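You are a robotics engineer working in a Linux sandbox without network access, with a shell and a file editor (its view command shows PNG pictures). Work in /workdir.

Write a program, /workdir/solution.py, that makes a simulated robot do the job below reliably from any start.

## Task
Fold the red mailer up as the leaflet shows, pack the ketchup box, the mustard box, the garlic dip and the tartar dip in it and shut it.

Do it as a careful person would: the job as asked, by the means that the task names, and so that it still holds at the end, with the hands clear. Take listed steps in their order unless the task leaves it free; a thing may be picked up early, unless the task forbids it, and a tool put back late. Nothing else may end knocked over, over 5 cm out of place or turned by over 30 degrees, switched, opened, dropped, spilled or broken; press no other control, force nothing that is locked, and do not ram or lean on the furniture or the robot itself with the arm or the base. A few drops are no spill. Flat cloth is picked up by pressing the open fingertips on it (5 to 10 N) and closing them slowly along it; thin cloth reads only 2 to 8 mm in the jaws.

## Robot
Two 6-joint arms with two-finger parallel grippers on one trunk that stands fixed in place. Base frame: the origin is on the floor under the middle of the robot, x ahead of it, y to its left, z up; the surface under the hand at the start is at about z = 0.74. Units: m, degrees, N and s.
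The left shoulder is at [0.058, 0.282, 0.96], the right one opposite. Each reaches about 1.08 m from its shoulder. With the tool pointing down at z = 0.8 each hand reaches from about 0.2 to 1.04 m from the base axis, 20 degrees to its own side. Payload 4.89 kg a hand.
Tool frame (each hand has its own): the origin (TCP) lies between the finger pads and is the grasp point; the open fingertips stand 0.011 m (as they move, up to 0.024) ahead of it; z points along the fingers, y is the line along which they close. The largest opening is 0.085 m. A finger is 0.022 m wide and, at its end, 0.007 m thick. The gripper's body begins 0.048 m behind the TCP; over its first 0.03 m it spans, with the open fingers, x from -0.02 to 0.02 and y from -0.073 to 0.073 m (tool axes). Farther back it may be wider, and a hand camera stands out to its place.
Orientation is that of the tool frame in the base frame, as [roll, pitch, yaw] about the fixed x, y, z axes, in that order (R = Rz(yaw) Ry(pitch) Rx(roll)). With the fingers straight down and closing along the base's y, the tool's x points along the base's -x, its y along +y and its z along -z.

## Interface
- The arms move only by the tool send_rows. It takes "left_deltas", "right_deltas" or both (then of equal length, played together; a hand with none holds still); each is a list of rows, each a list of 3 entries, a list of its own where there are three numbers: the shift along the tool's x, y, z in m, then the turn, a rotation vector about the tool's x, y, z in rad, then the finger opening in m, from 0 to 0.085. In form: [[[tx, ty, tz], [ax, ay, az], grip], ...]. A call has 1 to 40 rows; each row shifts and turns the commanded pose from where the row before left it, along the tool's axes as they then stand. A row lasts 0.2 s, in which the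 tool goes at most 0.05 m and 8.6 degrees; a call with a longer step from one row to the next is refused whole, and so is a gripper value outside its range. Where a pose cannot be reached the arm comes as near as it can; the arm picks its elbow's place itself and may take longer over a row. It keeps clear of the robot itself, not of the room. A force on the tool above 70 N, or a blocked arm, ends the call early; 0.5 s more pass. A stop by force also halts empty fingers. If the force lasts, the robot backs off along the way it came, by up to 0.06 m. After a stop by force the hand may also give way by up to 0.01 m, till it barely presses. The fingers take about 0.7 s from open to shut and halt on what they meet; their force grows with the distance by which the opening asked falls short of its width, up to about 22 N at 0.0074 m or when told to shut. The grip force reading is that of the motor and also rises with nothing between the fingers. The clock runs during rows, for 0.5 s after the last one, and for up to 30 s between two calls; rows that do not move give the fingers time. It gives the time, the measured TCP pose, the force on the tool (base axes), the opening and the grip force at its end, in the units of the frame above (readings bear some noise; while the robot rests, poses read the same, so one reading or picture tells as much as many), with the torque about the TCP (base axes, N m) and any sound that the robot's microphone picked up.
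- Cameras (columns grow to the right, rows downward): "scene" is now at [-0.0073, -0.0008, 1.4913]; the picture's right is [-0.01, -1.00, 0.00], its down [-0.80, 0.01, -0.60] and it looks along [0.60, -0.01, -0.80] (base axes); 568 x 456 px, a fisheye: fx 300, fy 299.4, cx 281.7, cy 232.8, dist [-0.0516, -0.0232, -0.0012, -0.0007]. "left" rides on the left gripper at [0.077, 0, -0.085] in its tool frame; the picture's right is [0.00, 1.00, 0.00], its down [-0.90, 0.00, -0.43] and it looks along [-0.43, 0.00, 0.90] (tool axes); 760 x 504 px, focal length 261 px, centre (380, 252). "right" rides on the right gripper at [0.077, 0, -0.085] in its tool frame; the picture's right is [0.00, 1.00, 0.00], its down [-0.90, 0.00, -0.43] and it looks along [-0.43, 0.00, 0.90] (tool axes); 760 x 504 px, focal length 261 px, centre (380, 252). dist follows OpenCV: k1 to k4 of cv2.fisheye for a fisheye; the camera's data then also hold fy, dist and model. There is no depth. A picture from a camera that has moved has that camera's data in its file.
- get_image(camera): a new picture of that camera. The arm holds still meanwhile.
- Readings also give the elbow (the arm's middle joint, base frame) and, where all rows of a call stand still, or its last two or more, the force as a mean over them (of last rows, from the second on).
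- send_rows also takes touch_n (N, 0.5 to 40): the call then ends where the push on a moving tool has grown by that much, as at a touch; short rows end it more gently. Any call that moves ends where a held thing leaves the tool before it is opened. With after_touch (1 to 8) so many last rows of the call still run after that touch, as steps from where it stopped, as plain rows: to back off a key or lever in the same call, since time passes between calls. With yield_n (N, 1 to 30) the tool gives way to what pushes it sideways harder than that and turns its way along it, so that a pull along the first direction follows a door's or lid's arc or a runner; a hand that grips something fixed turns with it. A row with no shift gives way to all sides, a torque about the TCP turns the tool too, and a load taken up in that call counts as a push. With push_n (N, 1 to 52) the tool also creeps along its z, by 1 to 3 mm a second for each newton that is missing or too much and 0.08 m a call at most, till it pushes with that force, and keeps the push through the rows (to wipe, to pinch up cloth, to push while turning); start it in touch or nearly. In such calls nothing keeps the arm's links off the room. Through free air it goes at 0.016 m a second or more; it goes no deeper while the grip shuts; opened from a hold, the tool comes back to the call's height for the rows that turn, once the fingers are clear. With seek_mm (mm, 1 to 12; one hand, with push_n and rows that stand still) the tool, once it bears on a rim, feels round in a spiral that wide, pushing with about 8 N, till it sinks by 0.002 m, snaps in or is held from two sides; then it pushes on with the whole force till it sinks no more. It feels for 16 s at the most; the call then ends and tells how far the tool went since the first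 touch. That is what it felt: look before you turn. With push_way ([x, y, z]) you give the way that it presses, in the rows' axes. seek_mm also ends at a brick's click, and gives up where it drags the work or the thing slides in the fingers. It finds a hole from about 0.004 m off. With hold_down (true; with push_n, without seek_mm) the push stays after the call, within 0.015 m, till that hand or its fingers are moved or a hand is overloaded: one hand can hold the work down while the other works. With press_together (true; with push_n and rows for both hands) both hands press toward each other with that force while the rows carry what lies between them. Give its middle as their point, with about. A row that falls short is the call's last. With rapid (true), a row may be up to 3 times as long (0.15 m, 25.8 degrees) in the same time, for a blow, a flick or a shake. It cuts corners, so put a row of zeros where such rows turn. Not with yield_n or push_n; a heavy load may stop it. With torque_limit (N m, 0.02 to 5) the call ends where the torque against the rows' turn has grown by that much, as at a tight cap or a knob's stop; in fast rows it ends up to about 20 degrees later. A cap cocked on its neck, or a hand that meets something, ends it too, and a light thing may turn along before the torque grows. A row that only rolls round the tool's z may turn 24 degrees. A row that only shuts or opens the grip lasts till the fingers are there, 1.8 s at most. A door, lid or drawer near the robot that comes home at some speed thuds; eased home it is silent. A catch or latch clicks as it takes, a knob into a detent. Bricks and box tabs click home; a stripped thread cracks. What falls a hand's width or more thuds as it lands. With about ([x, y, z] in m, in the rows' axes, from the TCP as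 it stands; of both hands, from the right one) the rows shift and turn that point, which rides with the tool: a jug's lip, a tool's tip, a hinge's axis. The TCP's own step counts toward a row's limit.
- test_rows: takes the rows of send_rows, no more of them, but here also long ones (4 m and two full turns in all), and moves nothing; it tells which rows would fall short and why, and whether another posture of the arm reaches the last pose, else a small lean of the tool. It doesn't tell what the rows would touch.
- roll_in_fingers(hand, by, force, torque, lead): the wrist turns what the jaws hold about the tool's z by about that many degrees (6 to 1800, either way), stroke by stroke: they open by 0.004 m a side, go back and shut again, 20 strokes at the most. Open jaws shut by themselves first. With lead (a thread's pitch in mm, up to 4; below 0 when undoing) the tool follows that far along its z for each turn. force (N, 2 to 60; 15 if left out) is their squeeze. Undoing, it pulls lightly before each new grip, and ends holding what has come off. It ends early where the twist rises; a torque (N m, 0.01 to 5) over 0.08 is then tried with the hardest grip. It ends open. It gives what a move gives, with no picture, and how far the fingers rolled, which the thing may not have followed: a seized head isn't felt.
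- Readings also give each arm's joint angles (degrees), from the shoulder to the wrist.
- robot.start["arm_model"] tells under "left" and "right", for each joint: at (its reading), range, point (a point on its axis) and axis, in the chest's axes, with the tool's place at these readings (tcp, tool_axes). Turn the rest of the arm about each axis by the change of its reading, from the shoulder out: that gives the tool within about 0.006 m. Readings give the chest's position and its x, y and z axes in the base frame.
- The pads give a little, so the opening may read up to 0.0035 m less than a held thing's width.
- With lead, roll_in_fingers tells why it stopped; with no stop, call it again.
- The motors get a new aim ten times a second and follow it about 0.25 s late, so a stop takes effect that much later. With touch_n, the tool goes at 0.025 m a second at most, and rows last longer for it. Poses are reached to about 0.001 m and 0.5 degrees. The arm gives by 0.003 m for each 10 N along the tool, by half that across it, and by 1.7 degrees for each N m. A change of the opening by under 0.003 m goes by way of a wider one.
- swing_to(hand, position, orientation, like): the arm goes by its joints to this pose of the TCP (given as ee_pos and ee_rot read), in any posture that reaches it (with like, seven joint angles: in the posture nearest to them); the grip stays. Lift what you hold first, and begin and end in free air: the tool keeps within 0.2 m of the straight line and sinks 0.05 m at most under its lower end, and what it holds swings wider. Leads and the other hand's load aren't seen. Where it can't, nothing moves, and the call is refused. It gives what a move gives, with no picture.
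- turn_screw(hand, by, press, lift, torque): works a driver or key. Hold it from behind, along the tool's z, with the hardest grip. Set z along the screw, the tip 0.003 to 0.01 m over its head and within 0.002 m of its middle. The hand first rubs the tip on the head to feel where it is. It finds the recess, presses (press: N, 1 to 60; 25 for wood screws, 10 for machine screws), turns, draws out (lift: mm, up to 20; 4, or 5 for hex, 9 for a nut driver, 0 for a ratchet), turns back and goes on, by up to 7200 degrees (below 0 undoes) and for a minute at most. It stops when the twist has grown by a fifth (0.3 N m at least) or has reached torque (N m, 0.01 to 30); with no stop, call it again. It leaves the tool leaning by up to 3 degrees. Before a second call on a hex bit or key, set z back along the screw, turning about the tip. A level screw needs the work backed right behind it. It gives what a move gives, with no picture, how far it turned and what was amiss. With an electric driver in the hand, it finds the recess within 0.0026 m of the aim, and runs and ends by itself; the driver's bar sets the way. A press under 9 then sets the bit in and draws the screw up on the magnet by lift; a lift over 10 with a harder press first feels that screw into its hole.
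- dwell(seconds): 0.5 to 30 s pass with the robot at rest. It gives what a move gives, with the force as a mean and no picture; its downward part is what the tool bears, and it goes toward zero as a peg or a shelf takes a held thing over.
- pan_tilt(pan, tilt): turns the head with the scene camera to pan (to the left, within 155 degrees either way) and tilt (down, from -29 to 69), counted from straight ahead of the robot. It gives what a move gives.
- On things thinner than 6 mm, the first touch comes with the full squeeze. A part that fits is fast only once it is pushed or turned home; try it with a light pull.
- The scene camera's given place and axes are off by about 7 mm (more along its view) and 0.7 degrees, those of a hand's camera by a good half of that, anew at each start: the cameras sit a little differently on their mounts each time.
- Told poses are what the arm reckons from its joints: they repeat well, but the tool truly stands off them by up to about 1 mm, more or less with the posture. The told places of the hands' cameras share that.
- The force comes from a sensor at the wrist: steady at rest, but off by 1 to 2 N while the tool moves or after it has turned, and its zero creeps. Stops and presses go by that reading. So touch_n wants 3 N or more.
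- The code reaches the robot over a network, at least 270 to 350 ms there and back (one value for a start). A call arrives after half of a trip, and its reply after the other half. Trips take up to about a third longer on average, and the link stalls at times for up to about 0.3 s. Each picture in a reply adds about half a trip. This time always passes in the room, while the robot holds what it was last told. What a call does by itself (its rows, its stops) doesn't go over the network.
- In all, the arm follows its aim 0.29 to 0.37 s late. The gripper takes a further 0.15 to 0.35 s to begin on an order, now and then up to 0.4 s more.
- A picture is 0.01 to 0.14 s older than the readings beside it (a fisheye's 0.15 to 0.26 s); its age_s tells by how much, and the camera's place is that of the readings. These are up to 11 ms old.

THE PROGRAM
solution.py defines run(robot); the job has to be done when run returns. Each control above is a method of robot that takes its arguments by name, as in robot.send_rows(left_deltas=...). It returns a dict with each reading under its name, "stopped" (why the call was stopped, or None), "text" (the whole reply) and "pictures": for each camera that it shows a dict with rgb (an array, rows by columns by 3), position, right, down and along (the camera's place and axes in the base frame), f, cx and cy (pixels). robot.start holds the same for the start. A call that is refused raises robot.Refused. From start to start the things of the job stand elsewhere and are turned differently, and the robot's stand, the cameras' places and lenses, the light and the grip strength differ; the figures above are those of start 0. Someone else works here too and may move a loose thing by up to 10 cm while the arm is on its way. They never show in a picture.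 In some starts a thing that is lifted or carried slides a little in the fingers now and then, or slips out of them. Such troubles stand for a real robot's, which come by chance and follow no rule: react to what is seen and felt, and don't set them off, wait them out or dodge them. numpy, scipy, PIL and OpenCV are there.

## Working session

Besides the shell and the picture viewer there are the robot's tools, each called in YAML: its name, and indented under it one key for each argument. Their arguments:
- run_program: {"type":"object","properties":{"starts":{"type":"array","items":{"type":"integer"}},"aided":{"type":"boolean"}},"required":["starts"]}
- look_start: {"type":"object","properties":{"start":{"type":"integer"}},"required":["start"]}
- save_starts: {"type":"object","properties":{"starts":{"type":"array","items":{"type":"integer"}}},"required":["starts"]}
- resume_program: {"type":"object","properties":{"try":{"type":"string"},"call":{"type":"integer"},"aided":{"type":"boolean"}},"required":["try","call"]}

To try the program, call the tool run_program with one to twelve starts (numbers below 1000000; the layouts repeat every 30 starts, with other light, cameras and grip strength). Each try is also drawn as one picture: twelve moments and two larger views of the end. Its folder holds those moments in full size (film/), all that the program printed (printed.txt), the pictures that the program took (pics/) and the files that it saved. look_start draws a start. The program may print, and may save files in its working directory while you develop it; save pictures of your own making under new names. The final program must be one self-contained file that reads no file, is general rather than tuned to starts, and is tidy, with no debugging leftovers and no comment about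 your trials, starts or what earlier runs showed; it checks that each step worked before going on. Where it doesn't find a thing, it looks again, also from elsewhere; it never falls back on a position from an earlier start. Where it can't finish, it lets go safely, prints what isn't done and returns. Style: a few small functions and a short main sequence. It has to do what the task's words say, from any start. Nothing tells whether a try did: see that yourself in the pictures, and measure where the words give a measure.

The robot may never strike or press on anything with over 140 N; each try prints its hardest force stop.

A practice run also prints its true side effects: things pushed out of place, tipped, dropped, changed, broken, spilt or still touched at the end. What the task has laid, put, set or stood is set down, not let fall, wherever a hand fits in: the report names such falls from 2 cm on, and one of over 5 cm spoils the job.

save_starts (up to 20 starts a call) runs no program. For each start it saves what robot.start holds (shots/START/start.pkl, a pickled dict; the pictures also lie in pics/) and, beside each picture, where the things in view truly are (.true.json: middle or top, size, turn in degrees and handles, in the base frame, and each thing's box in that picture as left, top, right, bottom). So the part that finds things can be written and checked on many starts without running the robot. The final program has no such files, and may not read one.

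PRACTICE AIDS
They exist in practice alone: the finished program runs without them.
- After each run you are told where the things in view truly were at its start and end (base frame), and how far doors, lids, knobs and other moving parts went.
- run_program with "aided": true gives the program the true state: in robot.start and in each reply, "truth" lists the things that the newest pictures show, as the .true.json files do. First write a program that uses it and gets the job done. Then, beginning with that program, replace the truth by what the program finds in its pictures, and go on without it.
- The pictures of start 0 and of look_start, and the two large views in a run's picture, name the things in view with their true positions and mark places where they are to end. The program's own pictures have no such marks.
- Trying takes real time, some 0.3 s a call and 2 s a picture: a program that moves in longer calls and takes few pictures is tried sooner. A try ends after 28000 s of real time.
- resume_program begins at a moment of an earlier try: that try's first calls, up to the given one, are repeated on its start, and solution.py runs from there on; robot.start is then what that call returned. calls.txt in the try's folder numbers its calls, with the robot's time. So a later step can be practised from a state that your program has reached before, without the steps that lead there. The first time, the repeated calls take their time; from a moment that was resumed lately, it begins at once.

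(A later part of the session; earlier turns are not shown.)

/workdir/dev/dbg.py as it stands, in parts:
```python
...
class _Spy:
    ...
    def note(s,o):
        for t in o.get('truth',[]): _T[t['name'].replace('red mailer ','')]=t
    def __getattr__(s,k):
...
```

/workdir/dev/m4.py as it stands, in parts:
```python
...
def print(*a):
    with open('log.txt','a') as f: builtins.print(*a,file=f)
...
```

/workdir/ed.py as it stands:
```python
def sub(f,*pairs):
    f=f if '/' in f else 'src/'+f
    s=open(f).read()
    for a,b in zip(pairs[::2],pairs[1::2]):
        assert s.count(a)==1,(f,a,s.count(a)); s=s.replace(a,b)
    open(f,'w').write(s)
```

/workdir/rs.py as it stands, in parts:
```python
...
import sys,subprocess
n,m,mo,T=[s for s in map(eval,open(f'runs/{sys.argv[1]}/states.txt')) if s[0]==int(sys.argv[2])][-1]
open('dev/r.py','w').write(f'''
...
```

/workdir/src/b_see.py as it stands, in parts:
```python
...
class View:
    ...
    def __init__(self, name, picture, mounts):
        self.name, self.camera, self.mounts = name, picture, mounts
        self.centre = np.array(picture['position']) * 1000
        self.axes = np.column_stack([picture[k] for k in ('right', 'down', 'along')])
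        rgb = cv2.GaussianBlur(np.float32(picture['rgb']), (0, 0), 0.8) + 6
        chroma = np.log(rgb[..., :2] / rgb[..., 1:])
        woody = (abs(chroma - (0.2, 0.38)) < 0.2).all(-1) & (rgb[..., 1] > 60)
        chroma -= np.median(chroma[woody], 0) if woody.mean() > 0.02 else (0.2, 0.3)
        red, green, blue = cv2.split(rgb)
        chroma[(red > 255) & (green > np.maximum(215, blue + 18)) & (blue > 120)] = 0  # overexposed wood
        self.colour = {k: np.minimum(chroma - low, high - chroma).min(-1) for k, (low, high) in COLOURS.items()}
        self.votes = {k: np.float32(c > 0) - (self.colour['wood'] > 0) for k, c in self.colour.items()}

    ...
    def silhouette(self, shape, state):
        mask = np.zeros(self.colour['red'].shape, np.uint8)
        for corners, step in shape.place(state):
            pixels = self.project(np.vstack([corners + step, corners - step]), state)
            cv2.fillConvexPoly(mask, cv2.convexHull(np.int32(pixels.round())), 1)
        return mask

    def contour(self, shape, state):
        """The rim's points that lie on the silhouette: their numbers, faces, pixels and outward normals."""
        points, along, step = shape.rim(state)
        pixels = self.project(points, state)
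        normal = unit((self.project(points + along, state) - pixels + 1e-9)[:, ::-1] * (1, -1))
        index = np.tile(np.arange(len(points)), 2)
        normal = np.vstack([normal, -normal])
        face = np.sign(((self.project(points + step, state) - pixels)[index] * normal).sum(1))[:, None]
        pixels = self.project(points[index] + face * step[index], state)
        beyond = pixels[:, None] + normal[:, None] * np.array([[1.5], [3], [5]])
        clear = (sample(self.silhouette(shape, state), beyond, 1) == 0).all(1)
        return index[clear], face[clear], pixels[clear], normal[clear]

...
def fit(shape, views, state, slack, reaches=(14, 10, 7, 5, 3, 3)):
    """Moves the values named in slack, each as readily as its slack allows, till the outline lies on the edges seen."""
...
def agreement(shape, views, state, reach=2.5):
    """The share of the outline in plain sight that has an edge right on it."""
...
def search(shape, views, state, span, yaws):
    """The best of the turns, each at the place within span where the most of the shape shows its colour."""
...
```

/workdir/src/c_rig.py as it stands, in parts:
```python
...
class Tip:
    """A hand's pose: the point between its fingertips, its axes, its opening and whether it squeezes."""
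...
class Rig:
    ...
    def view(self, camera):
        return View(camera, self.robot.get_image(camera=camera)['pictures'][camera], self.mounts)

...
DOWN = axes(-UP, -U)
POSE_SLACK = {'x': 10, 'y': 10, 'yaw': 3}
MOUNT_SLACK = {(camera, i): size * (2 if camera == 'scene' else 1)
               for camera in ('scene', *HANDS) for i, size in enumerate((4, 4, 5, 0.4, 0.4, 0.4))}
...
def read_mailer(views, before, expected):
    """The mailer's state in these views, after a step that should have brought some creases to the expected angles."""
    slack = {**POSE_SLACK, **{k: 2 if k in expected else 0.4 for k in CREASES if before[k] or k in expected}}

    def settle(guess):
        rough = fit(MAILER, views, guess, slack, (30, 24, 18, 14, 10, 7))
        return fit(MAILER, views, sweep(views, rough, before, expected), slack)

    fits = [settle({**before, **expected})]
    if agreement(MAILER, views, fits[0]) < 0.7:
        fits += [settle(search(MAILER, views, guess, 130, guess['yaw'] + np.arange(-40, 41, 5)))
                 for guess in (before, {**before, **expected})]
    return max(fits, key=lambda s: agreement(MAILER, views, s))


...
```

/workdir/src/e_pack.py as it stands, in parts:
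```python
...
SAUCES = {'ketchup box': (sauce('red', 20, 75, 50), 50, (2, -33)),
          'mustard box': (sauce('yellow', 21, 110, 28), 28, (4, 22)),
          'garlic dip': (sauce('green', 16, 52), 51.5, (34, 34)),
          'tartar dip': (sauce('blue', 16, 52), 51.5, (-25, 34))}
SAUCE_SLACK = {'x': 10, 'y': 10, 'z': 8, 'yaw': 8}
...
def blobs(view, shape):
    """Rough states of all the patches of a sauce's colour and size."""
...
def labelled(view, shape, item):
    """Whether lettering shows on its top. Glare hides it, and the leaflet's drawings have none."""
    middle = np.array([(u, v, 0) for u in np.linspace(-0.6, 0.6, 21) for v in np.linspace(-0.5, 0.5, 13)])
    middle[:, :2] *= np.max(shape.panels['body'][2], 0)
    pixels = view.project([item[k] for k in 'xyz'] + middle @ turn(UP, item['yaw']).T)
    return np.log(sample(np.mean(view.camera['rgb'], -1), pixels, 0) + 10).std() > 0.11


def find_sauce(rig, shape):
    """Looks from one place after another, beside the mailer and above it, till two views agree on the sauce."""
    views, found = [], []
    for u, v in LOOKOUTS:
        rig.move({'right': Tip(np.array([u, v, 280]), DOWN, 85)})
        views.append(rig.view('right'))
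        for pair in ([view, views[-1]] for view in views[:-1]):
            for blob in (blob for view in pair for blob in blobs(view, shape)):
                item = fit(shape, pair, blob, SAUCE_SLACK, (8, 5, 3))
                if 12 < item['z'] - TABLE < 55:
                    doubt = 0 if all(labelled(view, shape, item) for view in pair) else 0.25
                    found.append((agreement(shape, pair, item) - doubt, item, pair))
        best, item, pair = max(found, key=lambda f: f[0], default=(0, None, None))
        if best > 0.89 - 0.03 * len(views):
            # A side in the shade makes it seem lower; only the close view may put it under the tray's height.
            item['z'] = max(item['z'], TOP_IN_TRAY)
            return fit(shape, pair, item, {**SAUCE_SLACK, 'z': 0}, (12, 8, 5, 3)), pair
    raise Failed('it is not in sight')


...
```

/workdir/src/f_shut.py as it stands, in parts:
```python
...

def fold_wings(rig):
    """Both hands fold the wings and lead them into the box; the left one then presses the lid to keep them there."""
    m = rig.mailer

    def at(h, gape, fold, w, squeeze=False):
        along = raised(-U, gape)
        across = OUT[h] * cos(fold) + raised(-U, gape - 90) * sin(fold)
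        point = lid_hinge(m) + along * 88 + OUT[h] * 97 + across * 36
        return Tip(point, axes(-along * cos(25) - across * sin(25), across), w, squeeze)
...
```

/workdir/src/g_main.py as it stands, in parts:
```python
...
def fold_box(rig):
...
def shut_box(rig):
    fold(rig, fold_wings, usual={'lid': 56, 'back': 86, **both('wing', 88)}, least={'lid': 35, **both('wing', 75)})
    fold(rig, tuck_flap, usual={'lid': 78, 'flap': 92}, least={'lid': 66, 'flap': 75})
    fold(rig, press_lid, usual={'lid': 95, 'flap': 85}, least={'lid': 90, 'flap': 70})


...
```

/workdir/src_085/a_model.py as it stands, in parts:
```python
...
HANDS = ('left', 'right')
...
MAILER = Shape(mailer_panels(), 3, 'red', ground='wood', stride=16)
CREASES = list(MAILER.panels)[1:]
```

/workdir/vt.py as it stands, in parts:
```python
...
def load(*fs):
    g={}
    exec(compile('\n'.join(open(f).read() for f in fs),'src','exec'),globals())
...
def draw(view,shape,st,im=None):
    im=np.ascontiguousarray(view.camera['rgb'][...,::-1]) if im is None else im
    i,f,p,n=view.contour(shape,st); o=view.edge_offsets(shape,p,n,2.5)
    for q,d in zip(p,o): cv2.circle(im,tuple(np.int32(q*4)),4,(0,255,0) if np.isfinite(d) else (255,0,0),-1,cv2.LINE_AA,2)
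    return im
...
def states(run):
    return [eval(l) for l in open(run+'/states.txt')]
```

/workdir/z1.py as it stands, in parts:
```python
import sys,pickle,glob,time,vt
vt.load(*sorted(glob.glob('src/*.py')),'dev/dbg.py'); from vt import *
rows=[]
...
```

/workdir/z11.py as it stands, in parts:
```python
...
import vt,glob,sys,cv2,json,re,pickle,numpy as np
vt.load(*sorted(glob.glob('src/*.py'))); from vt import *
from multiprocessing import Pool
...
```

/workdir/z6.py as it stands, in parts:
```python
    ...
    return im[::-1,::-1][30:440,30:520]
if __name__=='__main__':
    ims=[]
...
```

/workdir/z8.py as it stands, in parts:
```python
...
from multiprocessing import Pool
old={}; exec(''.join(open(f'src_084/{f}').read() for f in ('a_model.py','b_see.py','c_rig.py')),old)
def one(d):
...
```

```bash
cd /workdir && cat > replay.py <<'E'
"""replays the mailer looks of an unaided run from its pictures: replay.py run"""
import sys,glob,vt,pickle,os,json
vt.load(*sorted(glob.glob('src/*.py'))); from vt import *
def chain(run):
    fs=[f[:-5] for f in sorted(glob.glob(run+'/pics/*.json')) if 'true' not in f and '/000_' not in f]
    num=lambda f:int(os.path.basename(f)[:3]); cam=lambda f:f.split('_')[-1]
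    mounts={}; st={'x':0,'y':0,'z':743.,'yaw':0,**dict.fromkeys(CREASES,0)}; keys=list(st)
    def learn(s):
        mounts.update({k:v for k,v in s.items() if k not in keys}); return {k:s[k] for k in keys}
    i=0
    while True:
        c=[cam(f) for f in fs[i:i+7]]
        if c[:3]==['scene','left','right'] and num(fs[i+1])==num(fs[i])+1:
            v=[pic(f,mounts) for f in fs[i:i+3]]; i+=3
            s=search(MAILER,v[:1],{**st,'x':550,'y':100},400,np.arange(0,360,6)); s=fit(MAILER,v[:1],s,{'x':30,'y':30,'yaw':10})
            st=learn(fit(MAILER,v,s,{**POSE_SLACK,**MOUNT_SLACK},(20,14,10,7,5,3)))
        elif c==['left','right']*3+['scene']:
            v=[pic(f,mounts) for f in fs[i:i+7]]; i+=7
            st=learn(fit(MAILER,v,st,{**POSE_SLACK,**MOUNT_SLACK},(20,14,10,7,5,3,2,2))); break
        else: i+=1
    looks=[(a,b) for a,b in zip(fs[i:],fs[i+1:]) if (cam(a),cam(b))==HANDS and num(b)==num(a)+1]
    return st,mounts,looks
def steps():
    out=[]; f,p=vt.fold,vt.persist
    class R:
        def move(s,*a): pass
        def at(s,h): return Tip(np.zeros(3),DOWN)
    vt.fold=lambda rig,a,*args,usual,least:out.append((a.__name__,usual,least)); vt.persist=lambda *a,**k:None
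    vt.fold_box(R()); n=len(out); vt.shut_box(R()); vt.fold,vt.persist=f,p
    return out[:n],out[n:]
def go(run,show=True):
    st,mounts,looks=chain(run); A,B=steps(); rec=[]
    scenes=[int(os.path.basename(f)[:3]) for f in sorted(glob.glob(run+'/pics/*_scene.png'))]
    for pair in looks:
        n=int(os.path.basename(pair[0])[:3]); v=[pic(f,mounts) for f in pair]
        L=A if A else B if any(250<s<n for s in scenes) else [('pack',{},{})]
        if not L: break
        name,exp,least=L[0]
        if name=='fold_wings': st={**st,'x':610,'yaw':-2}
        before=st; st=read_mailer(v,st,exp); ag=agreement(MAILER,v,st); ok=all(st[k]>=a for k,a in least.items())
        rec.append((name,pair,dict(mounts),before,exp,st))
        if show: print(n,name,'ag%.2f'%ag,ok,[round(st[k],1) for k in('x','y','yaw')].__repr__().replace('np.float64',''),{k:round(st[k]) for k in {**exp,'back':0,'lid':0}})
        if ag<=0.6: st=before
        elif ok: L.pop(0)
    pickle.dump(rec,open(run+'/rec.pkl','wb')); return rec
if __name__=='__main__': go(glob.glob(f'runs/{sys.argv[1]}')[0])
E
python3 replay.py 086_start97
```

```text
52 lift_flap ag0.93 True [(450.6), (271.6), (1.2)] {'flap': 52, 'back': 0, 'lid': 0}
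73 fold_back ag0.92 True [(451.0), (272.0), (1.5)] {'back': 80, 'lid': -17, 'flap': 38, 'left back ear': -27, 'right back ear': -27}
92 lift_front ag0.92 True [(452.0), (272.6), (2.0)] {'front': 44, 'back': 79, 'lid': -17}
107 fold_front ag0.84 True [(453.2), (273.6), (2.6)] {'front': 81, 'left front ear': -36, 'right front ear': -35, 'back': 79, 'lid': -17}
124 fold_ears ag0.91 True [(453.3), (273.2), (2.7)] {'left front ear': 84, 'left back ear': 85, 'front': 84, 'back': 77, 'lid': -18}
140 fold_ears ag0.86 True [(454.0), (273.8), (2.6)] {'right front ear': 84, 'right back ear': 84, 'front': 76, 'back': 63, 'lid': -18}
159 lift_inner ag0.87 True [(454.0), (273.9), (2.6)] {'left inner': 34, 'back': 63, 'lid': -19}
172 raise_outer ag0.78 True [(454.1), (273.9), (2.9)] {'left outer': 37, 'left inner': 37, 'back': 63, 'lid': -19}
194 roll_side ag0.89 True [(456.2), (276.0), (3.0)] {'left outer': 89, 'left top': 81, 'left inner': 99, 'front': 86, 'back': 85, 'lid': -19}
210 lift_inner ag0.94 True [(456.6), (277.3), (2.9)] {'right inner': 44, 'back': 85, 'lid': -19}
223 raise_outer ag0.93 True [(457.1), (277.4), (2.7)] {'right outer': 40, 'right inner': 41, 'back': 85, 'lid': -19}
250 roll_side ag0.91 True [(458.6), (280.6), (3.2)] {'right outer': 89, 'right top': 81, 'right inner': 99, 'front': 86, 'back': 85, 'lid': -19}
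258 seat_side ag0.93 True [(458.7), (280.4), (3.1)] {'left outer': 89, 'left top': 87, 'left inner': 93, 'back': 85, 'lid': -19}
267 seat_side ag0.94 True [(459.2), (280.5), (3.3)] {'right outer': 89, 'right top': 86, 'right inner': 93, 'back': 85, 'lid': -19}
282 pack ag0.88 True [(458.8), (280.4), (3.1)] {'back': 85, 'lid': -19}
291 pack ag0.93 True [(459.1), (280.6), (3.3)] {'back': 85, 'lid': -19}
308 pack ag0.89 True [(458.9), (280.8), (3.2)] {'back': 86, 'lid': -19}
318 pack ag0.92 True [(458.8), (280.6), (3.2)] {'back': 85, 'lid': -19}
339 pack ag0.90 True [(458.9), (280.9), (3.1)] {'back': 85, 'lid': -20}
348 pack ag0.92 True [(458.9), (280.7), (3.2)] {'back': 85, 'lid': -19}
367 pack ag0.91 True [(459.0), (280.7), (3.2)] {'back': 86, 'lid': -20}
377 pack ag0.93 True [(458.9), (281.8), (3.1)] {'back': 85, 'lid': -19}
398 fold_wings ag0.81 True [(608.9), (285.5), (-1.0)] {'lid': 39, 'back': 97, 'left wing': 88, 'right wing': 88}
411 tuck_flap ag0.89 True [(609.2), (287.1), (-2.7)] {'lid': 72, 'flap': 83, 'back': 92}
418 press_lid ag0.81 False [(613.2), (287.3), (-2.8)] {'lid': 80, 'flap': 81, 'back': 95}
425 press_lid ag0.82 False [(613.5), (287.2), (-2.7)] {'lid': 80, 'flap': 81, 'back': 95}
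432 press_lid ag0.81 False [(614.0), (287.2), (-2.7)] {'lid': 79, 'flap': 81, 'back': 96}
440 press_lid ag0.80 False [(614.3), (287.3), (-2.7)] {'lid': 79, 'flap': 81, 'back': 96}
```

```bash
cd /workdir && cat > z12.py <<'E'
import sys,glob,vt,pickle
vt.load(*sorted(glob.glob('src/*.py'))); from vt import *
rec=pickle.load(open(sys.argv[1]+'/rec.pkl','rb')); ims=[]
for i in map(int,sys.argv[2:]):
    name,pair,m,b,e,st=rec[i]; v=[pic(f,m) for f in pair]
    ims.append(np.hstack([cv2.resize(draw(x,MAILER,st)[160:380,c:c+330],None,fx=2,fy=2) for x,c in zip(v,(30,400))]))
cv2.imwrite('pics/a.png',np.vstack(ims))
E
python3 z12.py runs/086_start97 22 24
```

```text
(no output)
```

View /workdir/pics/a.png

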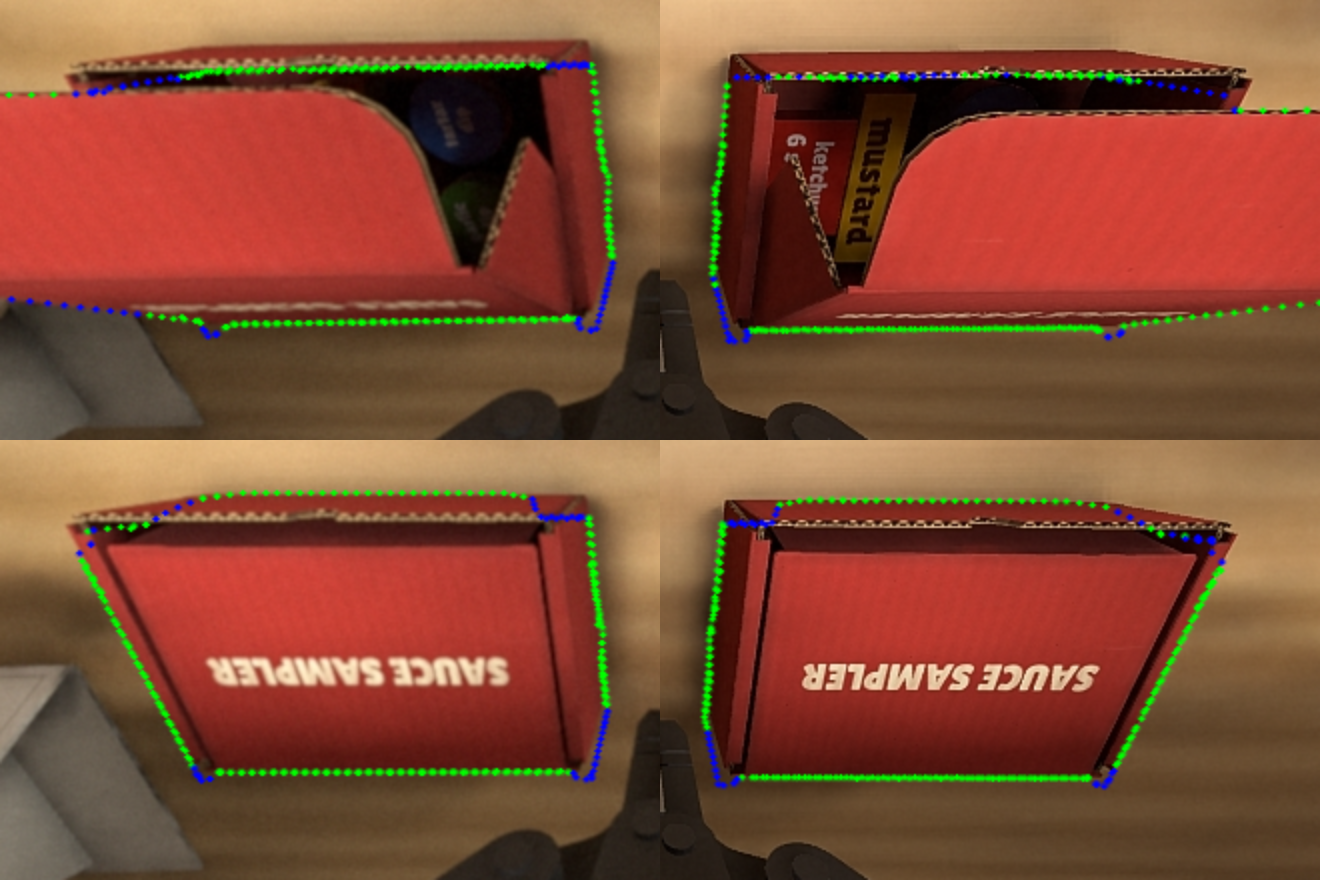

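```bash
cd /workdir && cat > z13.py <<'E'
"""recorded looks under source variants and start offsets: z13.py shut|all 'offsets' variants runs"""
import sys,glob,pickle,numpy as np,cv2
from multiprocessing import Pool
cv2.setNumThreads(1)
SRC='\n'.join(open(f).read() for f in sorted(glob.glob('src/*.py'))+['dev/dbg.py'])
P={'lock':("if before[k] or k in expected}}","if k in expected or before[k] and (k.endswith(('lid','flap','wing')) or before['right outer']<80)}}"),
 'noback':("    slack = {**POSE_SLACK, **{k: 2","    expected={k:a for k,a in expected.items() if k!='back' or 'left wing' not in expected}\n    slack = {**POSE_SLACK, **{k: 2"),
 'blur9':("        self.votes =","        self.colour['wood']=np.minimum(self.colour['wood'],cv2.blur(np.float32(self.colour['wood']>0),(9,9))-0.5)\n        self.votes ="),
 'blur11':("        self.votes =","        self.colour['wood']=np.minimum(self.colour['wood'],cv2.blur(np.float32(self.colour['wood']>0),(11,11))-0.5)\n        self.votes ="),
 'open5':("        self.votes =","        self.colour['wood']=cv2.morphologyEx(self.colour['wood'],cv2.MORPH_OPEN,np.ones((5,5)))\n        self.votes ="),
}
def build(var):
    s=SRC
    for k in var.split('+'):
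        if k!='base': assert s.count(P[k][0])==1,k; s=s.replace(*P[k])
    g={'__name__':'__main__'}; exec(compile(s,'src','exec'),g); return g
VARS=sys.argv[3].split(','); G=[build(v) for v in VARS]; OFF=eval(sys.argv[2])
def one(f):
    pics,mounts,state,exp,T=pickle.load(open(f,'rb'))
    shut='left wing' in exp or state['left wing']>0
    if sys.argv[1]=='shut' and not shut or sys.argv[1]=='fold' and (shut or not exp) or 'red mailer' not in T: return None
    m=T['red mailer']; out=[]
    for g in G:
        vs=[g['View'](k,{**c,'rgb':cv2.imdecode(c['rgb'],1)},mounts) for k,c in pics]
        for dx in OFF:
            st=g['_read'](vs,{**state,'x':state['x']+dx},exp); N=g['_NAMES']
            ce=[st[k]-T[N[k]]['now'] for k in exp if N[k] in T and not k.endswith(('top','ear'))]
            out.append([st['x']-m['centre'][0]*1e3,st['y']-m['centre'][1]*1e3,max(ce,key=abs,default=0),st['lid']-T['lid']['now'],g['agreement'](g['MAILER'],vs,st)])
    return f,list(exp)[:1],np.array(out).reshape(len(G),len(OFF),-1)
R=[r for r in Pool(2).map(one,[f for r in sys.argv[4:] for f in sorted(glob.glob(f'runs/{r}_*/look*.pkl'))],1) if r]
A=np.array([r[2] for r in R]); print(len(R)); np.set_printoptions(precision=2,suppress=True,linewidth=200)
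for i,v in enumerate(VARS):
    for j,dx in enumerate(OFF):
        a=A[:,i,j]; print(f'{v:20s}',dx,'rms',np.sqrt((a[:,:4]**2).mean(0)),'max',abs(a[:,:4]).max(0),'ag',a[:,4].mean().round(2),a[:,4].min().round(2),'x>5:',(abs(a[:,0])>5).sum())
pickle.dump(R,open('/tmp/z13.pkl','wb'))
E
export OMP_NUM_THREADS=1; time timeout 570 python3 z13.py shut "(0,12)" base,lock+noback,blur11,open5,lock+noback+blur11 084
```

```text
30
base                 0 rms [0.98 1.08 2.87 1.67] max [ 1.78  2.01 10.36  7.4 ] ag 0.97 0.94 x>5: 0
base                 12 rms [5.78 1.08 8.02 7.75] max [12.47  1.98 16.14 16.14] ag 0.94 0.81 x>5: 8
lock+noback          0 rms [1.25 1.09 3.02 2.44] max [2.19 1.98 8.88 5.04] ag 0.96 0.87 x>5: 0
lock+noback          12 rms [1.27 1.09 3.01 2.43] max [2.19 1.98 8.84 5.04] ag 0.96 0.87 x>5: 0
blur11               0 rms [0.97 1.08 2.87 1.67] max [ 1.86  2.   10.33  7.44] ag 0.97 0.94 x>5: 0
blur11               12 rms [0.98 1.08 2.87 1.68] max [ 1.79  2.02 10.34  7.44] ag 0.97 0.94 x>5: 0
open5                0 rms [0.97 1.08 2.87 1.68] max [ 1.79  2.02 10.35  7.42] ag 0.97 0.94 x>5: 0
open5                12 rms [0.98 1.08 2.87 1.67] max [ 1.78  2.01 10.35  7.42] ag 0.97 0.94 x>5: 0
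lock+noback+blur11   0 rms [1.27 1.09 3.22 2.42] max [2.19 1.95 9.89 5.04] ag 0.96 0.87 x>5: 0
lock+noback+blur11   12 rms [1.28 1.08 3.22 2.42] max [2.19 1.95 9.89 5.04] ag 0.96 0.87 x>5: 0
real	1m34.796s
user	3m3.906s
sys	0m1.473s
```

```bash
cd /workdir && export OMP_NUM_THREADS=1; time timeout 280 python3 z13.py shut "(-20,20,30)" base,blur11,open5,lock+noback+blur11 078; time timeout 280 python3 z13.py fold "(0,)" base,blur11,open5 084 078
```

```text
37
base                 -20 rms [1.17 1.49 2.77 1.66] max [ 2.15  2.68 10.74  7.43] ag 0.96 0.9 x>5: 0
base                 20 rms [6.49 1.45 8.61 8.21] max [14.92  2.65 17.42 17.42] ag 0.93 0.8 x>5: 10
base                 30 rms [6.47 1.44 8.49 8.25] max [14.72  2.66 17.31 17.31] ag 0.93 0.82 x>5: 10
blur11               -20 rms [1.18 1.49 3.3  1.66] max [ 2.16  2.69 10.76  7.43] ag 0.97 0.89 x>5: 0
blur11               20 rms [1.16 1.48 3.3  1.67] max [ 2.16  2.66 10.76  7.43] ag 0.97 0.91 x>5: 0
blur11               30 rms [1.16 1.48 3.1  1.17] max [ 2.16  2.62 10.76  3.65] ag 0.97 0.9 x>5: 0
open5                -20 rms [1.17 1.49 3.06 1.12] max [ 2.15  2.66 10.74  3.68] ag 0.97 0.89 x>5: 0
open5                20 rms [1.14 1.49 3.27 1.66] max [ 2.11  2.65 10.73  7.42] ag 0.97 0.9 x>5: 0
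open5                30 rms [1.15 1.49 3.07 1.17] max [ 2.15  2.66 10.74  3.7 ] ag 0.97 0.89 x>5: 0
lock+noback+blur11   -20 rms [1.55 1.48 3.15 2.42] max [ 4.34  2.65 10.25  6.32] ag 0.96 0.83 x>5: 0
lock+noback+blur11   20 rms [1.55 1.48 3.14 2.39] max [ 4.37  2.63 10.17  6.31] ag 0.96 0.83 x>5: 0
lock+noback+blur11   30 rms [1.55 1.48 3.15 2.39] max [ 4.38  2.66 10.25  6.29] ag 0.96 0.83 x>5: 0
real	2m23.226s
user	4m33.766s
sys	0m3.017s

real	4m40.012s
user	0m0.407s
sys	0m0.048s
```

```bash
cd /workdir && export OMP_NUM_THREADS=1; pkill -f z13.py; (python3 z13.py fold "(0,)" base,blur11,open5 084 078 > /tmp/z13.out 2>&1 &) ; cat mkdrop.py dev/drop.py; cat rs.py; for s in runs/080_*; do echo $s; grep -A14 "pack FAILED" $s/log.txt | cut -c1-150 | grep -v "move\|recover\|let_go" | head -8; done | head -90
```

```text
"""mkdrop.py '{layout:(item,v),...}' -> dev/drop.py (aided only)"""
import sys,glob,json
sc=eval(sys.argv[1]); tab=[]
for n,x in sc.items():
    c=[t for t in json.load(open(glob.glob(f'shots/{n}/pics/*scene.true.json')[0]))['things'] if t['name']=='red mailer'][0]['centre']
    tab.append((c[:2],x))
open('dev/drop.py','w').write(f'''
_SC=[]; _run=run
def run(robot):
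    c=[t for t in robot.start['truth'] if t['name']=='red mailer'][0]['centre'][:2]
    _SC.append(min({tab!r},key=lambda t:np.hypot(*np.subtract(t[0],c)))[1]); LOG('** scenario',_SC); _run(robot)
'''+open('dev/drop0.py').read())

_SC=[]; _run=run
def run(robot):
    c=[t for t in robot.start['truth'] if t['name']=='red mailer'][0]['centre'][:2]
    _SC.append(min([([0.433, 0.233], ('ket', -150)), ([0.41, 0.349], ('ket', -118)), ([0.381, 0.187], ('ket', -92)), ([0.518, 0.065], ('ket', -50)), ([0.42, 0.186], ('mus', -118)), ([0.456, 0.168], ('mus', -92)), ([0.45, 0.233], ('mus', -30)), ([0.483, 0.184], ('gar', -118)), ([0.495, 0.245], ('gar', -92)), ([0.445, 0.242], ('gar', 0)), ([0.57, 0.299], ('tar', -60)), ([0.524, 0.152], ('tar', 20))],key=lambda t:np.hypot(*np.subtract(t[0],c)))[1]); LOG('** scenario',_SC); _run(robot)
_s3=Rig.send
def _send3(s,poses,**o):
    import sys
    f=sys._getframe(2)
    if _SC and f.f_code.co_name=='pack' and f.f_locals['name'].startswith(_SC[0][0]):
        v=_SC.pop(0)[1]; vs=[s.to_mailer(p['right']).p[1] for p in poses]
        k=next(i for i,x in enumerate(vs) if x>=v)
        _s3(s,poses[:k]+[{'right':blend(poses[k-1]['right'],poses[k]['right'],(v-vs[k-1])/(vs[k]-vs[k-1]))}])
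        a=s.aim['right']; _s3(s,[{'right':replace(a,w=a.w+6,squeeze=False)}]); _s3(s,[{'right':a}]); LOG('** dropped')
        raise Failed('held thing left')
    _TAG[0]=f.f_code.co_name
    return _s3(s,poses,**o)
Rig.send=_send3
"""rs.py <run dir> <call> '<code>' : writes dev/r.py, which resumes with the state of that look"""
import sys,subprocess
n,m,mo,T=[s for s in map(eval,open(f'runs/{sys.argv[1]}/states.txt')) if s[0]==int(sys.argv[2])][-1]
open('dev/r.py','w').write(f'''
TRIES=2
def run(robot):
    rig=Rig(robot); _N[0]={n}; rig.mailer={m!r}; rig.mounts.update({mo!r})
    try:
        {sys.argv[3]}
        print('done')
    except Failed as e: print('failed',e)
def TUCK(rig):
    G=globals(); f=G['fold']; G['fold']=lambda rig,a,*x,**k: None if a.__name__=='fold_wings' else f(rig,a,*x,**k); shut_box(rig)
''')
subprocess.run(['./mk.sh','dev/dbg.py','dev/r.py'])
runs/080_start58
runs/080_start60
** #242 pack FAILED held thing left
#247 517s look |l[-65,172,200] w0 F[0,1,0] |r[-66,-171,200] w0 F[0,1,-1] 
@@ #249 real1015 [457.5,219.2,3.1] FW86 BW85 L-18 TF38 LFE85 LBE85 LOW90 LWT87 LIW93 RFE84 RBE84 ROW88 RWT87 RIW93 ag0.90 err[0.5,-0.8,0.1] LFE-5 LBE-
packed False ketchup box
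#250 521s find_sauce |r[-2,-401,280] w85 F[-1,1,0] 
#252 523s find_sauce |r[-2,-542,280] w85 F[-1,1,-1] 
#254 525s find_sauce |r[-112,-471,279] w85 F[0,0,-1] 
#256 528s find_sauce |r[-92,-301,279] w85 F[0,0,0] 
runs/080_start61
** #247 pack FAILED held thing left
#252 560s look |l[-64,172,201] w0 F[0,1,0] |r[-64,-170,201] w0 F[0,1,1] 
@@ #254 real1091 [471.4,307.7,2.5] FW85 BW85 L-17 TF38 LFE84 LBE87 LOW90 LWT87 LIW93 RFE84 RBE84 ROW89 RWT87 RIW93 ag0.92 err[2.4,0.7,-0.5] LFE-5 LWT+
packed False ketchup box
#255 564s find_sauce |r[2,-400,280] w85 F[0,1,1] 
#257 567s find_sauce |r[2,-540,280] w85 F[-1,1,1] 
#259 569s find_sauce |r[-108,-471,280] w85 F[1,1,1] 
#261 572s find_sauce |r[-88,-300,280] w85 F[0,0,0] 
runs/080_start62
** #239 pack FAILED held thing left
#244 531s look |l[-64,171,199] w0 F[0,0,0] |r[-64,-172,200] w0 F[1,1,-2] 
@@ #246 real984 [460.0,220.6,1.7] FW85 BW85 L-19 TF38 LFE84 LBE85 LOW89 LWT87 LIW93 RFE84 RBE84 ROW89 RWT87 RIW93 ag0.95 err[1.0,-0.4,-0.3] LFE-6 LBE-
packed False ketchup box
#247 535s find_sauce |r[-1,-403,280] w85 F[0,1,-2] 
#249 537s find_sauce |r[-1,-543,280] w85 F[1,0,-2] 
#251 540s find_sauce |r[-111,-473,280] w85 F[1,0,-2] 
#253 542s find_sauce |r[-90,-303,280] w85 F[0,0,-1] 
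runs/080_start63
** #238 pack FAILED stopped in row 8 (right hand): the held thing left the tool; the commanded pose is now the measured one
#243 538s look |l[-65,170,200] w0 F[0,0,0] |r[-67,-170,200] w0 F[0,0,0] 
@@ #245 real1042 [495.7,220.6,3.2] FW86 BW85 L-16 TF38 LFE84 LBE85 LOW89 LWT87 LIW93 RFE84 RBE84 ROW89 RWT87 RIW93 ag0.95 err[1.7,-0.4,0.2] LFE-5 LBE-
packed False ketchup box
#246 542s find_sauce |r[0,-401,281] w85 F[-1,0,-1] 
#248 545s find_sauce |r[0,-541,280] w85 F[0,1,0] 
   found [492,-276,771,153] ag0.92 err[1.5,-1.3,2.6,0.6]
#251 549s pick |r[-32,-497,51] w65 F[0,0,0] 
runs/080_start64
#242 526s look |l[-65,172,199] w0 F[1,0,0] |r[-64,-171,200] w77 F[1,0,0] 
@@ #244 real1040 [461.2,220.8,-0.4] FW93 BW86 L-18 TF38 LFE85 LBE85 LOW89 LWT87 LIW93 RFE85 RBE85 ROW89 RWT87 RIW93 ag0.94 err[1.2,-1.2,-0.4] FW+7 LFE
packed False ketchup box
#245 530s find_sauce |r[2,-402,279] w85 F[0,0,1] 
#247 533s find_sauce |r[2,-542,278] w85 F[0,1,0] 
#249 535s find_sauce |r[-108,-473,278] w85 F[0,0,0] 
   found [384,-277,770,122] ag0.94 err[1.3,-1.0,1.9,-0.5]
#252 540s pick |r[-72,-500,47] w65 F[2,-1,1] 
runs/080_start66
** #261 pack FAILED held thing left
#266 577s look |l[-65,170,200] w0 F[0,1,0] |r[-65,-169,200] w0 F[1,0,-1] 
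@@ #268 real1089 [485.6,222.6,1.7] FW85 BW85 L-18 TF38 LFE85 LBE90 LOW89 LWT87 LIW93 RFE84 RBE85 ROW89 RWT87 RIW93 ag0.93 err[-0.4,-0.4,-0.3] LFE-5 RF
packed True mustard box
#269 582s make_room |r[3,56,35] w0 F[1,-1,0] 
#270 584s lower |r[2,56,9] w0 F[0,0,0] 
#271 586s make_room |r[2,0,10] w0 F[0,0,-1] ket=[489,186,753,1,0]
#272 588s make_room |r[3,5,120] w0 F[-1,1,0] 
runs/080_start67
** #269 pack FAILED held thing left
#274 581s look |l[-65,169,200] w0 F[0,0,0] |r[-65,-170,200] w0 F[1,0,1] 
@@ #276 real1102 [471.6,264.7,3.7] FW85 BW86 L-18 TF38 LFE84 LBE85 LOW89 LWT87 LIW93 RFE85 RBE85 ROW89 RWT87 RIW93 ag0.91 err[0.6,1.7,0.7] LFE-5 LBE-5
packed True mustard box
#277 586s make_room |r[3,56,35] w0 F[2,-1,2] 
#278 588s lower |r[3,56,11] w0 F[0,-1,0] TOUCH 
#279 590s make_room |r[3,0,11] w0 F[1,2,0] 
#280 592s make_room |r[2,5,121] w0 F[1,0,-1] 
runs/080_start69
** #296 pack FAILED held thing left
#301 614s look |l[-65,170,200] w0 F[0,0,0] |r[-66,-170,200] w0 F[1,0,0] 
@@ #303 real1156 [508.4,225.2,2.1] FW85 BW85 L-18 TF38 LFE84 LBE87 LOW90 LWT88 LIW93 RFE84 RBE84 ROW89 RWT85 RIW93 ag0.94 err[0.4,1.2,0.1] LFE-5 LBE-3
packed False garlic dip
#304 618s find_sauce |r[-2,-400,281] w85 F[0,0,0] 
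#306 620s find_sauce |r[-3,-540,281] w85 F[0,0,0] 
#308 622s find_sauce |r[-112,-469,281] w85 F[1,0,0] 
   found [528,92,753,87] ag0.81 err[2.5,8.3,-8.1,-51.7]
runs/080_start71
** #290 pack FAILED held thing left
#295 624s look |l[-65,170,200] w0 F[-1,-1,-1] |r[-63,-170,200] w0 F[0,0,0] 
@@ #297 real1211 [507.1,222.1,1.6] FW85 BW84 L-15 TF38 LFE84 LBE85 LOW89 LWT87 LIW93 RFE85 RBE85 ROW88 RWT87 RIW93 ag0.94 err[2.1,-0.9,-0.4] LFE-5 LBE
packed True garlic dip
#298 628s find_sauce |r[2,-399,280] w85 F[0,1,0] 
#300 630s find_sauce |r[3,-540,280] w85 F[0,0,0] 
   found [490,-197,773,90] ag0.92 err[1.4,-1.1,4.3,-86.1]
#303 634s pick |r[-27,-417,53] w66 F[0,0,1] 
runs/080_start72
** #291 pack FAILED held thing left
#296 650s look |l[-66,170,200] w0 F[0,0,0] |r[-65,-170,199] w0 F[0,0,-1] 
@@ #298 real1324 [457.2,220.6,2.7] FW86 BW85 L-20 TF38 LFE85 LBE89 LOW89 LWT87 LIW93 RFE85 RBE85 ROW89 RWT87 RIW93 ag0.95 err[-0.8,-0.4,0.7] LFE-5 RFE
packed True garlic dip
#299 655s find_sauce |r[-1,-400,279] w85 F[-1,0,-1] 
#301 657s find_sauce |r[-2,-540,279] w85 F[0,0,-1] 
   found [539,-320,770,91] ag0.92 err[-0.6,-0.4,1.0,1.8]
```

```bash
cd /workdir && for s in runs/080_*; do echo "$s $(grep scenario $s/log.txt | cut -c12-) => $(cat $s/printed.txt)"; grep -B2 "dropped" $s/log.txt | grep -o "\(ket\|mus\|gar\|tar\|M\)=[^ ]*" | tr '\n' ' '; grep "@@" $s/log.txt | tail -4 | head -1 | cut -c1-40; done; grep -A60 "dropped" runs/080_start69/log.txt | cut -c1-200 | tail -48
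```

```text
runs/080_start58  [('tar', -60)] => Not done: folding the mailer up, packing the sauces, shutting the mailer (lay_out: out of reach).
@@ #5 real19 [569.8,298.1,117.4]  ag0.98
runs/080_start60  [('ket', -150)] => The mailer is folded, packed and shut.
ket=[468,68,750,-177,0] @@ #339 real1253 [457.5,227.0,2.4] FW86 
runs/080_start61  [('ket', -118)] => Not done: packing the sauces, shutting the mailer (pack ketchup box: it is not in sight).
ket=[475,159,750,-178,180] @@ #231 real1036 [471.5,306.6,2.5] FW84 
runs/080_start62  [('ket', -92)] => Not done: packing the sauces, shutting the mailer (pack ketchup box: it is not in sight).
ket=[463,171,753,2,180] @@ #225 real938 [459.9,220.6,1.7] FW85 B
runs/080_start63  [('ket', -50)] => The mailer is folded, packed and shut.
@@ #337 real1301 [496.0,220.8,3.2] FW86 
runs/080_start64  [('mus', -118)] => Not done: packing the sauces, shutting the mailer (pack ketchup box: something is in the way of the fingers).
@@ #226 real997 [461.2,220.8,-0.3] FW93 
runs/080_start66  [('mus', -92)] => The mailer is folded, packed and shut.
mus=[490,142,757,0,90] @@ #316 real1219 [485.9,222.2,1.7] FW85 
runs/080_start67  [('mus', -30)] => The mailer is folded, packed and shut.
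mus=[474,234,773,4,0] @@ #352 real1293 [471.8,264.7,3.7] FW85 
runs/080_start69  [('gar', -118)] => Not done: packing the sauces, shutting the mailer (pack garlic dip: it has been moved).
gar=[526,84,750,-41,180] @@ #278 real1084 [508.4,225.1,2.2] FW85 
runs/080_start71  [('gar', -92)] => The mailer is folded, packed and shut.
gar=[520,179,774,-173,178] @@ #319 real1274 [506.8,221.9,1.7] FW85 
runs/080_start72  [('gar', 0)] => The mailer is folded, packed and shut.
gar=[485,229,764,91,33] @@ #320 real1386 [457.5,220.5,2.6] FW86 
runs/080_start75  [('tar', 20)] => The mailer is folded, packed and shut.
tar=[529,232,753,128,0] @@ #336 real1370 [551.2,212.4,1.0] FW87 
** dropped
** #296 pack FAILED held thing left
#297 608s recover |l[-65,170,200] w0 F[0,0,0] 
#298 609s recover |r[11,-118,99] w0 F[0,0,0] 
#299 611s recover |r[3,-118,149] w0 F[0,0,0] 
#300 612s let_go |r[2,-118,179] w0 F[0,0,0] 
#301 614s look |l[-65,170,200] w0 F[0,0,0] |r[-66,-170,200] w0 F[1,0,0] 
@@ #303 real1156 [508.4,225.2,2.1] FW85 BW85 L-18 TF38 LFE84 LBE87 LOW90 LWT88 LIW93 RFE84 RBE84 ROW89 RWT85 RIW93 ag0.94 err[0.4,1.2,0.1] LFE-5 LBE-3 RFE-5 RBE-5
packed False garlic dip
#304 618s find_sauce |r[-2,-400,281] w85 F[0,0,0] 
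#306 620s find_sauce |r[-3,-540,281] w85 F[0,0,0] 
#308 622s find_sauce |r[-112,-469,281] w85 F[1,0,0] 
   found [528,92,753,87] ag0.81 err[2.5,8.3,-8.1,-51.7]
#311 627s pick |r[16,-133,87] w67 F[-2,-1,1] 
** #312 pack FAILED it has been moved
#313 628s recover |l[-65,169,200] w0 F[1,0,0] 
#314 630s recover |r[15,-133,91] w80 F[-1,0,1] 
#315 632s recover |r[15,-124,140] w80 F[-2,0,0] 
#316 633s let_go |r[15,-124,169] w80 F[-2,0,0] 
#317 636s look |l[-65,169,200] w0 F[0,0,0] |r[-66,-169,200] w80 F[1,0,0] 
@@ #319 real1193 [508.4,225.2,2.2] FW85 BW85 L-18 TF38 LFE84 LBE87 LOW90 LWT88 LIW93 RFE84 RBE84 ROW89 RWT85 RIW93 ag0.94 err[0.4,1.2,0.2] LFE-5 LBE-3 RFE-5 RBE-5
packed False garlic dip
#320 640s find_sauce |r[-2,-399,281] w84 F[0,0,0] 
#322 642s find_sauce |r[-2,-539,280] w84 F[1,1,0] 
   found [528,93,752,88] ag0.83 err[2.0,9.0,-8.6,-51.2]
#325 647s pick |r[15,-133,85] w66 F[-2,-1,0] 
** #326 pack FAILED it has been moved
#327 649s recover |l[-65,170,200] w0 F[0,0,0] 
#328 650s recover |r[15,-132,89] w78 F[-1,-1,0] 
#329 652s recover |r[14,-124,138] w78 F[-1,-1,-1] 
#330 653s let_go |r[14,-124,168] w78 F[-1,-1,0] 
#331 656s look |l[-65,169,200] w0 F[0,1,0] |r[-65,-169,200] w78 F[0,0,0] 
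@@ #333 real1223 [508.5,225.1,2.2] FW85 BW85 L-18 TF38 LFE84 LBE87 LOW89 LWT88 LIW93 RFE84 RBE84 ROW89 RWT85 RIW93 ag0.94 err[0.5,1.1,0.2] LFE-5 LBE-3 RFE-5 RBE-5
packed False garlic dip
#334 659s recover |r[-65,-169,200] w78 F[0,0,0] 
#335 660s recover |l[-65,170,200] w0 F[0,0,1] 
```

```bash
cd /workdir && PYTHONPATH=. python3 - <<'E'
from ed import sub
sub('b_see.py',"""        self.votes =""","""        # Thin lines of the table's colour are the card's cut edges.
        wood = self.colour['wood']
        wood[:] = np.minimum(wood, cv2.blur(np.float32(wood > 0), (11, 11)) - 0.5)
        self.votes =""")
sub('b_see.py',"""np.float32(c > 0) - (self.colour['wood'] > 0)""","""np.float32(c > 0) - (wood > 0)""")
sub('b_see.py',"""    def contour(self""",'''    def without(self, shape, state):
        """This view with a thing blanked out, so that another of its colour shows beside it."""
        self.colour[shape.colour][cv2.dilate(self.silhouette(shape, state), np.ones((5, 5))) > 0] = np.nan
        return self

    def contour(self''')
sub('e_pack.py',"""        views.append(rig.view('right'))
        for pair""","""        views.append(rig.view('right').without(MAILER, rig.mailer))
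        for pair""")
E
python3 replay.py 086_start94 | tail -5
cat > z14.py <<'E'
"""find_sauce on recorded lookout pictures"""
import sys,glob,vt,pickle,os
vt.load(*sorted(glob.glob('src/*.py'))); from vt import *
def test(run,first,name):
    if os.path.exists(run+'/rec.pkl'): r=pickle.load(open(run+'/rec.pkl','rb'))[14]; m,st=r[2],r[5]
    else: _,st,m,T=[s for s in states(run) if s[0]<=first][-1]
    fs=[f[:-5] for f in sorted(glob.glob(run+'/pics/*_right.json')) if int(os.path.basename(f)[:3])>=first and 1.105<json.load(open(f))['position'][2]<1.13][:9]
    shape=SAUCES[name][0]; views=[]; print(run,[f[-9:-6] for f in fs])
    for f in fs:
        views.append(pic(f,m).without(MAILER,st)); out=[]
        for j,v in enumerate(views[:-1]):
            pair=[v,views[-1]]
            for b in (b for v in pair for b in blobs(v,shape)):
                it=fit(shape,pair,b,SAUCE_SLACK,(8,5,3))
                if 12<it['z']-740<55: out.append((round(float(agreement(shape,pair,it)),2),j,all(labelled(v,shape,it) for v in pair),[round(it[k]) for k in it]))
        print(len(views),'thr %.2f'%(0.89-0.03*len(views)),sorted(out)[::-1][:3])
test('runs/086_start94',296,'ketchup box')
test('runs/080_start60',296,'ketchup box')
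test('runs/080_start61',296,'ketchup box')
E
python3 z14.py; cat /tmp/z13.out
```

```text
268 seat_side ag0.93 True [(464.4), (225.9), (0.7)] {'left outer': 90, 'left top': 87, 'left inner': 93, 'back': 86, 'lid': -19}
294 seat_side ag0.84 True [(464.5), (225.8), (0.8)] {'right outer': 89, 'right top': 90, 'right inner': 97, 'back': 86, 'lid': -19}
319 pack ag0.85 True [(464.4), (225.9), (0.8)] {'back': 85, 'lid': -19}
344 pack ag0.84 True [(464.5), (225.9), (0.7)] {'back': 85, 'lid': -19}
369 pack ag0.84 True [(464.4), (225.9), (0.8)] {'back': 85, 'lid': -19}
runs/086_start94 ['297', '299', '301', '303', '305', '307', '309', '312', '314']
1 thr 0.86 []
2 thr 0.83 [(0.56, 0, True, [465, 87, 762, 181]), (0.49, 0, False, [713, -92, 787, 66]), (0.33, 0, True, [465, 67, 762, 180])]
3 thr 0.80 [(0.69, 0, False, [706, -107, 788, 63]), (0.57, 0, True, [465, 86, 764, 181]), (0.57, 0, True, [465, 86, 764, 181])]
4 thr 0.77 [(0.69, 0, False, [711, -94, 789, 63]), (0.6, 0, True, [466, 88, 761, 181]), (0.6, 0, True, [465, 88, 761, 181])]
5 thr 0.74 [(0.62, 3, True, [466, 87, 763, 181]), (0.62, 3, True, [466, 87, 763, 181]), (0.61, 0, True, [466, 86, 763, 181])]
6 thr 0.71 [(0.6, 4, True, [466, 87, 762, 181]), (0.6, 4, True, [466, 87, 762, 181]), (0.58, 3, True, [466, 87, 763, 181])]
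7 thr 0.68 [(0.67, 0, False, [714, -93, 785, 67]), (0.64, 2, False, [706, -106, 789, 64]), (0.64, 1, False, [704, -244, 783, 66])]
8 thr 0.65 [(0.64, 1, False, [704, -239, 785, 68]), (0.63, 3, False, [701, -232, 789, 63]), (0.61, 6, False, [708, -232, 782, 70])]
9 thr 0.62 [(0.67, 4, False, [466, 86, 762, 181]), (0.65, 3, False, [466, 88, 761, 181]), (0.63, 0, False, [465, 87, 761, 181])]
runs/080_start60 ['296', '298', '300', '302', '315', '317', '342', '344', '365']
1 thr 0.86 []
2 thr 0.83 [(0.63, 0, True, [468, 66, 762, 183]), (0.63, 0, True, [468, 66, 762, 183]), (0.32, 0, False, [785, 46, 764, 63])]
3 thr 0.80 [(0.79, 1, True, [468, 68, 761, 183]), (0.79, 1, True, [468, 68, 760, 183]), (0.78, 0, True, [468, 68, 760, 183])]
4 thr 0.77 [(0.91, 2, True, [468, 67, 763, 183]), (0.91, 2, True, [468, 67, 763, 183]), (0.74, 1, True, [468, 67, 762, 183])]
5 thr 0.74 [(0.48, 1, True, [409, 29, 757, 184]), (0.48, 0, True, [409, 29, 758, 184]), (0.47, 3, False, [409, 29, 757, 184])]
6 thr 0.71 [(0.93, 4, True, [408, 29, 758, 183]), (0.93, 4, True, [408, 29, 758, 3]), (0.51, 3, False, [753, 27, 789, 63])]
7 thr 0.68 [(0.94, 4, True, [409, 29, 757, 184]), (0.94, 4, True, [409, 29, 757, 184]), (0.93, 5, True, [408, 28, 759, 183])]
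8 thr 0.65 [(0.93, 6, True, [408, 28, 759, 183]), (0.93, 6, True, [408, 28, 759, 183]), (0.93, 5, True, [408, 29, 758, 3])]
9 thr 0.62 [(0.94, 6, True, [408, 29, 756, 184]), (0.94, 6, True, [408, 29, 756, 184]), (0.94, 4, True, [409, 29, 756, 184])]
runs/080_start61 ['299', '301', '303', '305', '307', '309', '312', '314', '316']
1 thr 0.86 []
2 thr 0.83 [(0.66, 0, False, [720, -104, 781, 69]), (0.65, 0, False, [720, -96, 785, 69]), (0.61, 0, False, [477, 160, 761, 182])]
3 thr 0.80 [(0.69, 1, False, [714, -106, 788, 67]), (0.66, 0, False, [713, -102, 791, 67]), (0.62, 0, False, [477, 160, 761, 182])]
4 thr 0.77 [(0.69, 0, False, [712, -99, 794, 67]), (0.64, 0, False, [477, 160, 761, 182]), (0.64, 0, False, [477, 160, 761, 182])]
5 thr 0.74 [(0.8, 3, False, [477, 159, 763, 182]), (0.8, 3, False, [477, 159, 763, 182]), (0.78, 2, False, [477, 159, 762, 182])]
6 thr 0.71 [(0.79, 4, False, [477, 159, 761, 181]), (0.79, 4, False, [477, 159, 761, 181]), (0.64, 3, False, [477, 160, 762, 182])]
7 thr 0.68 [(0.79, 4, False, [477, 159, 762, 182]), (0.79, 4, False, [477, 159, 762, 182]), (0.65, 1, False, [729, -99, 767, 69])]
8 thr 0.65 [(0.78, 4, False, [477, 159, 761, 182]), (0.78, 4, False, [477, 159, 761, 182]), (0.63, 3, False, [477, 160, 761, 182])]
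9 thr 0.62 [(0.91, 4, False, [477, 159, 761, 182]), (0.71, 3, False, [478, 161, 759, 182]), (0.7, 6, False, [477, 161, 759, 182])]
```

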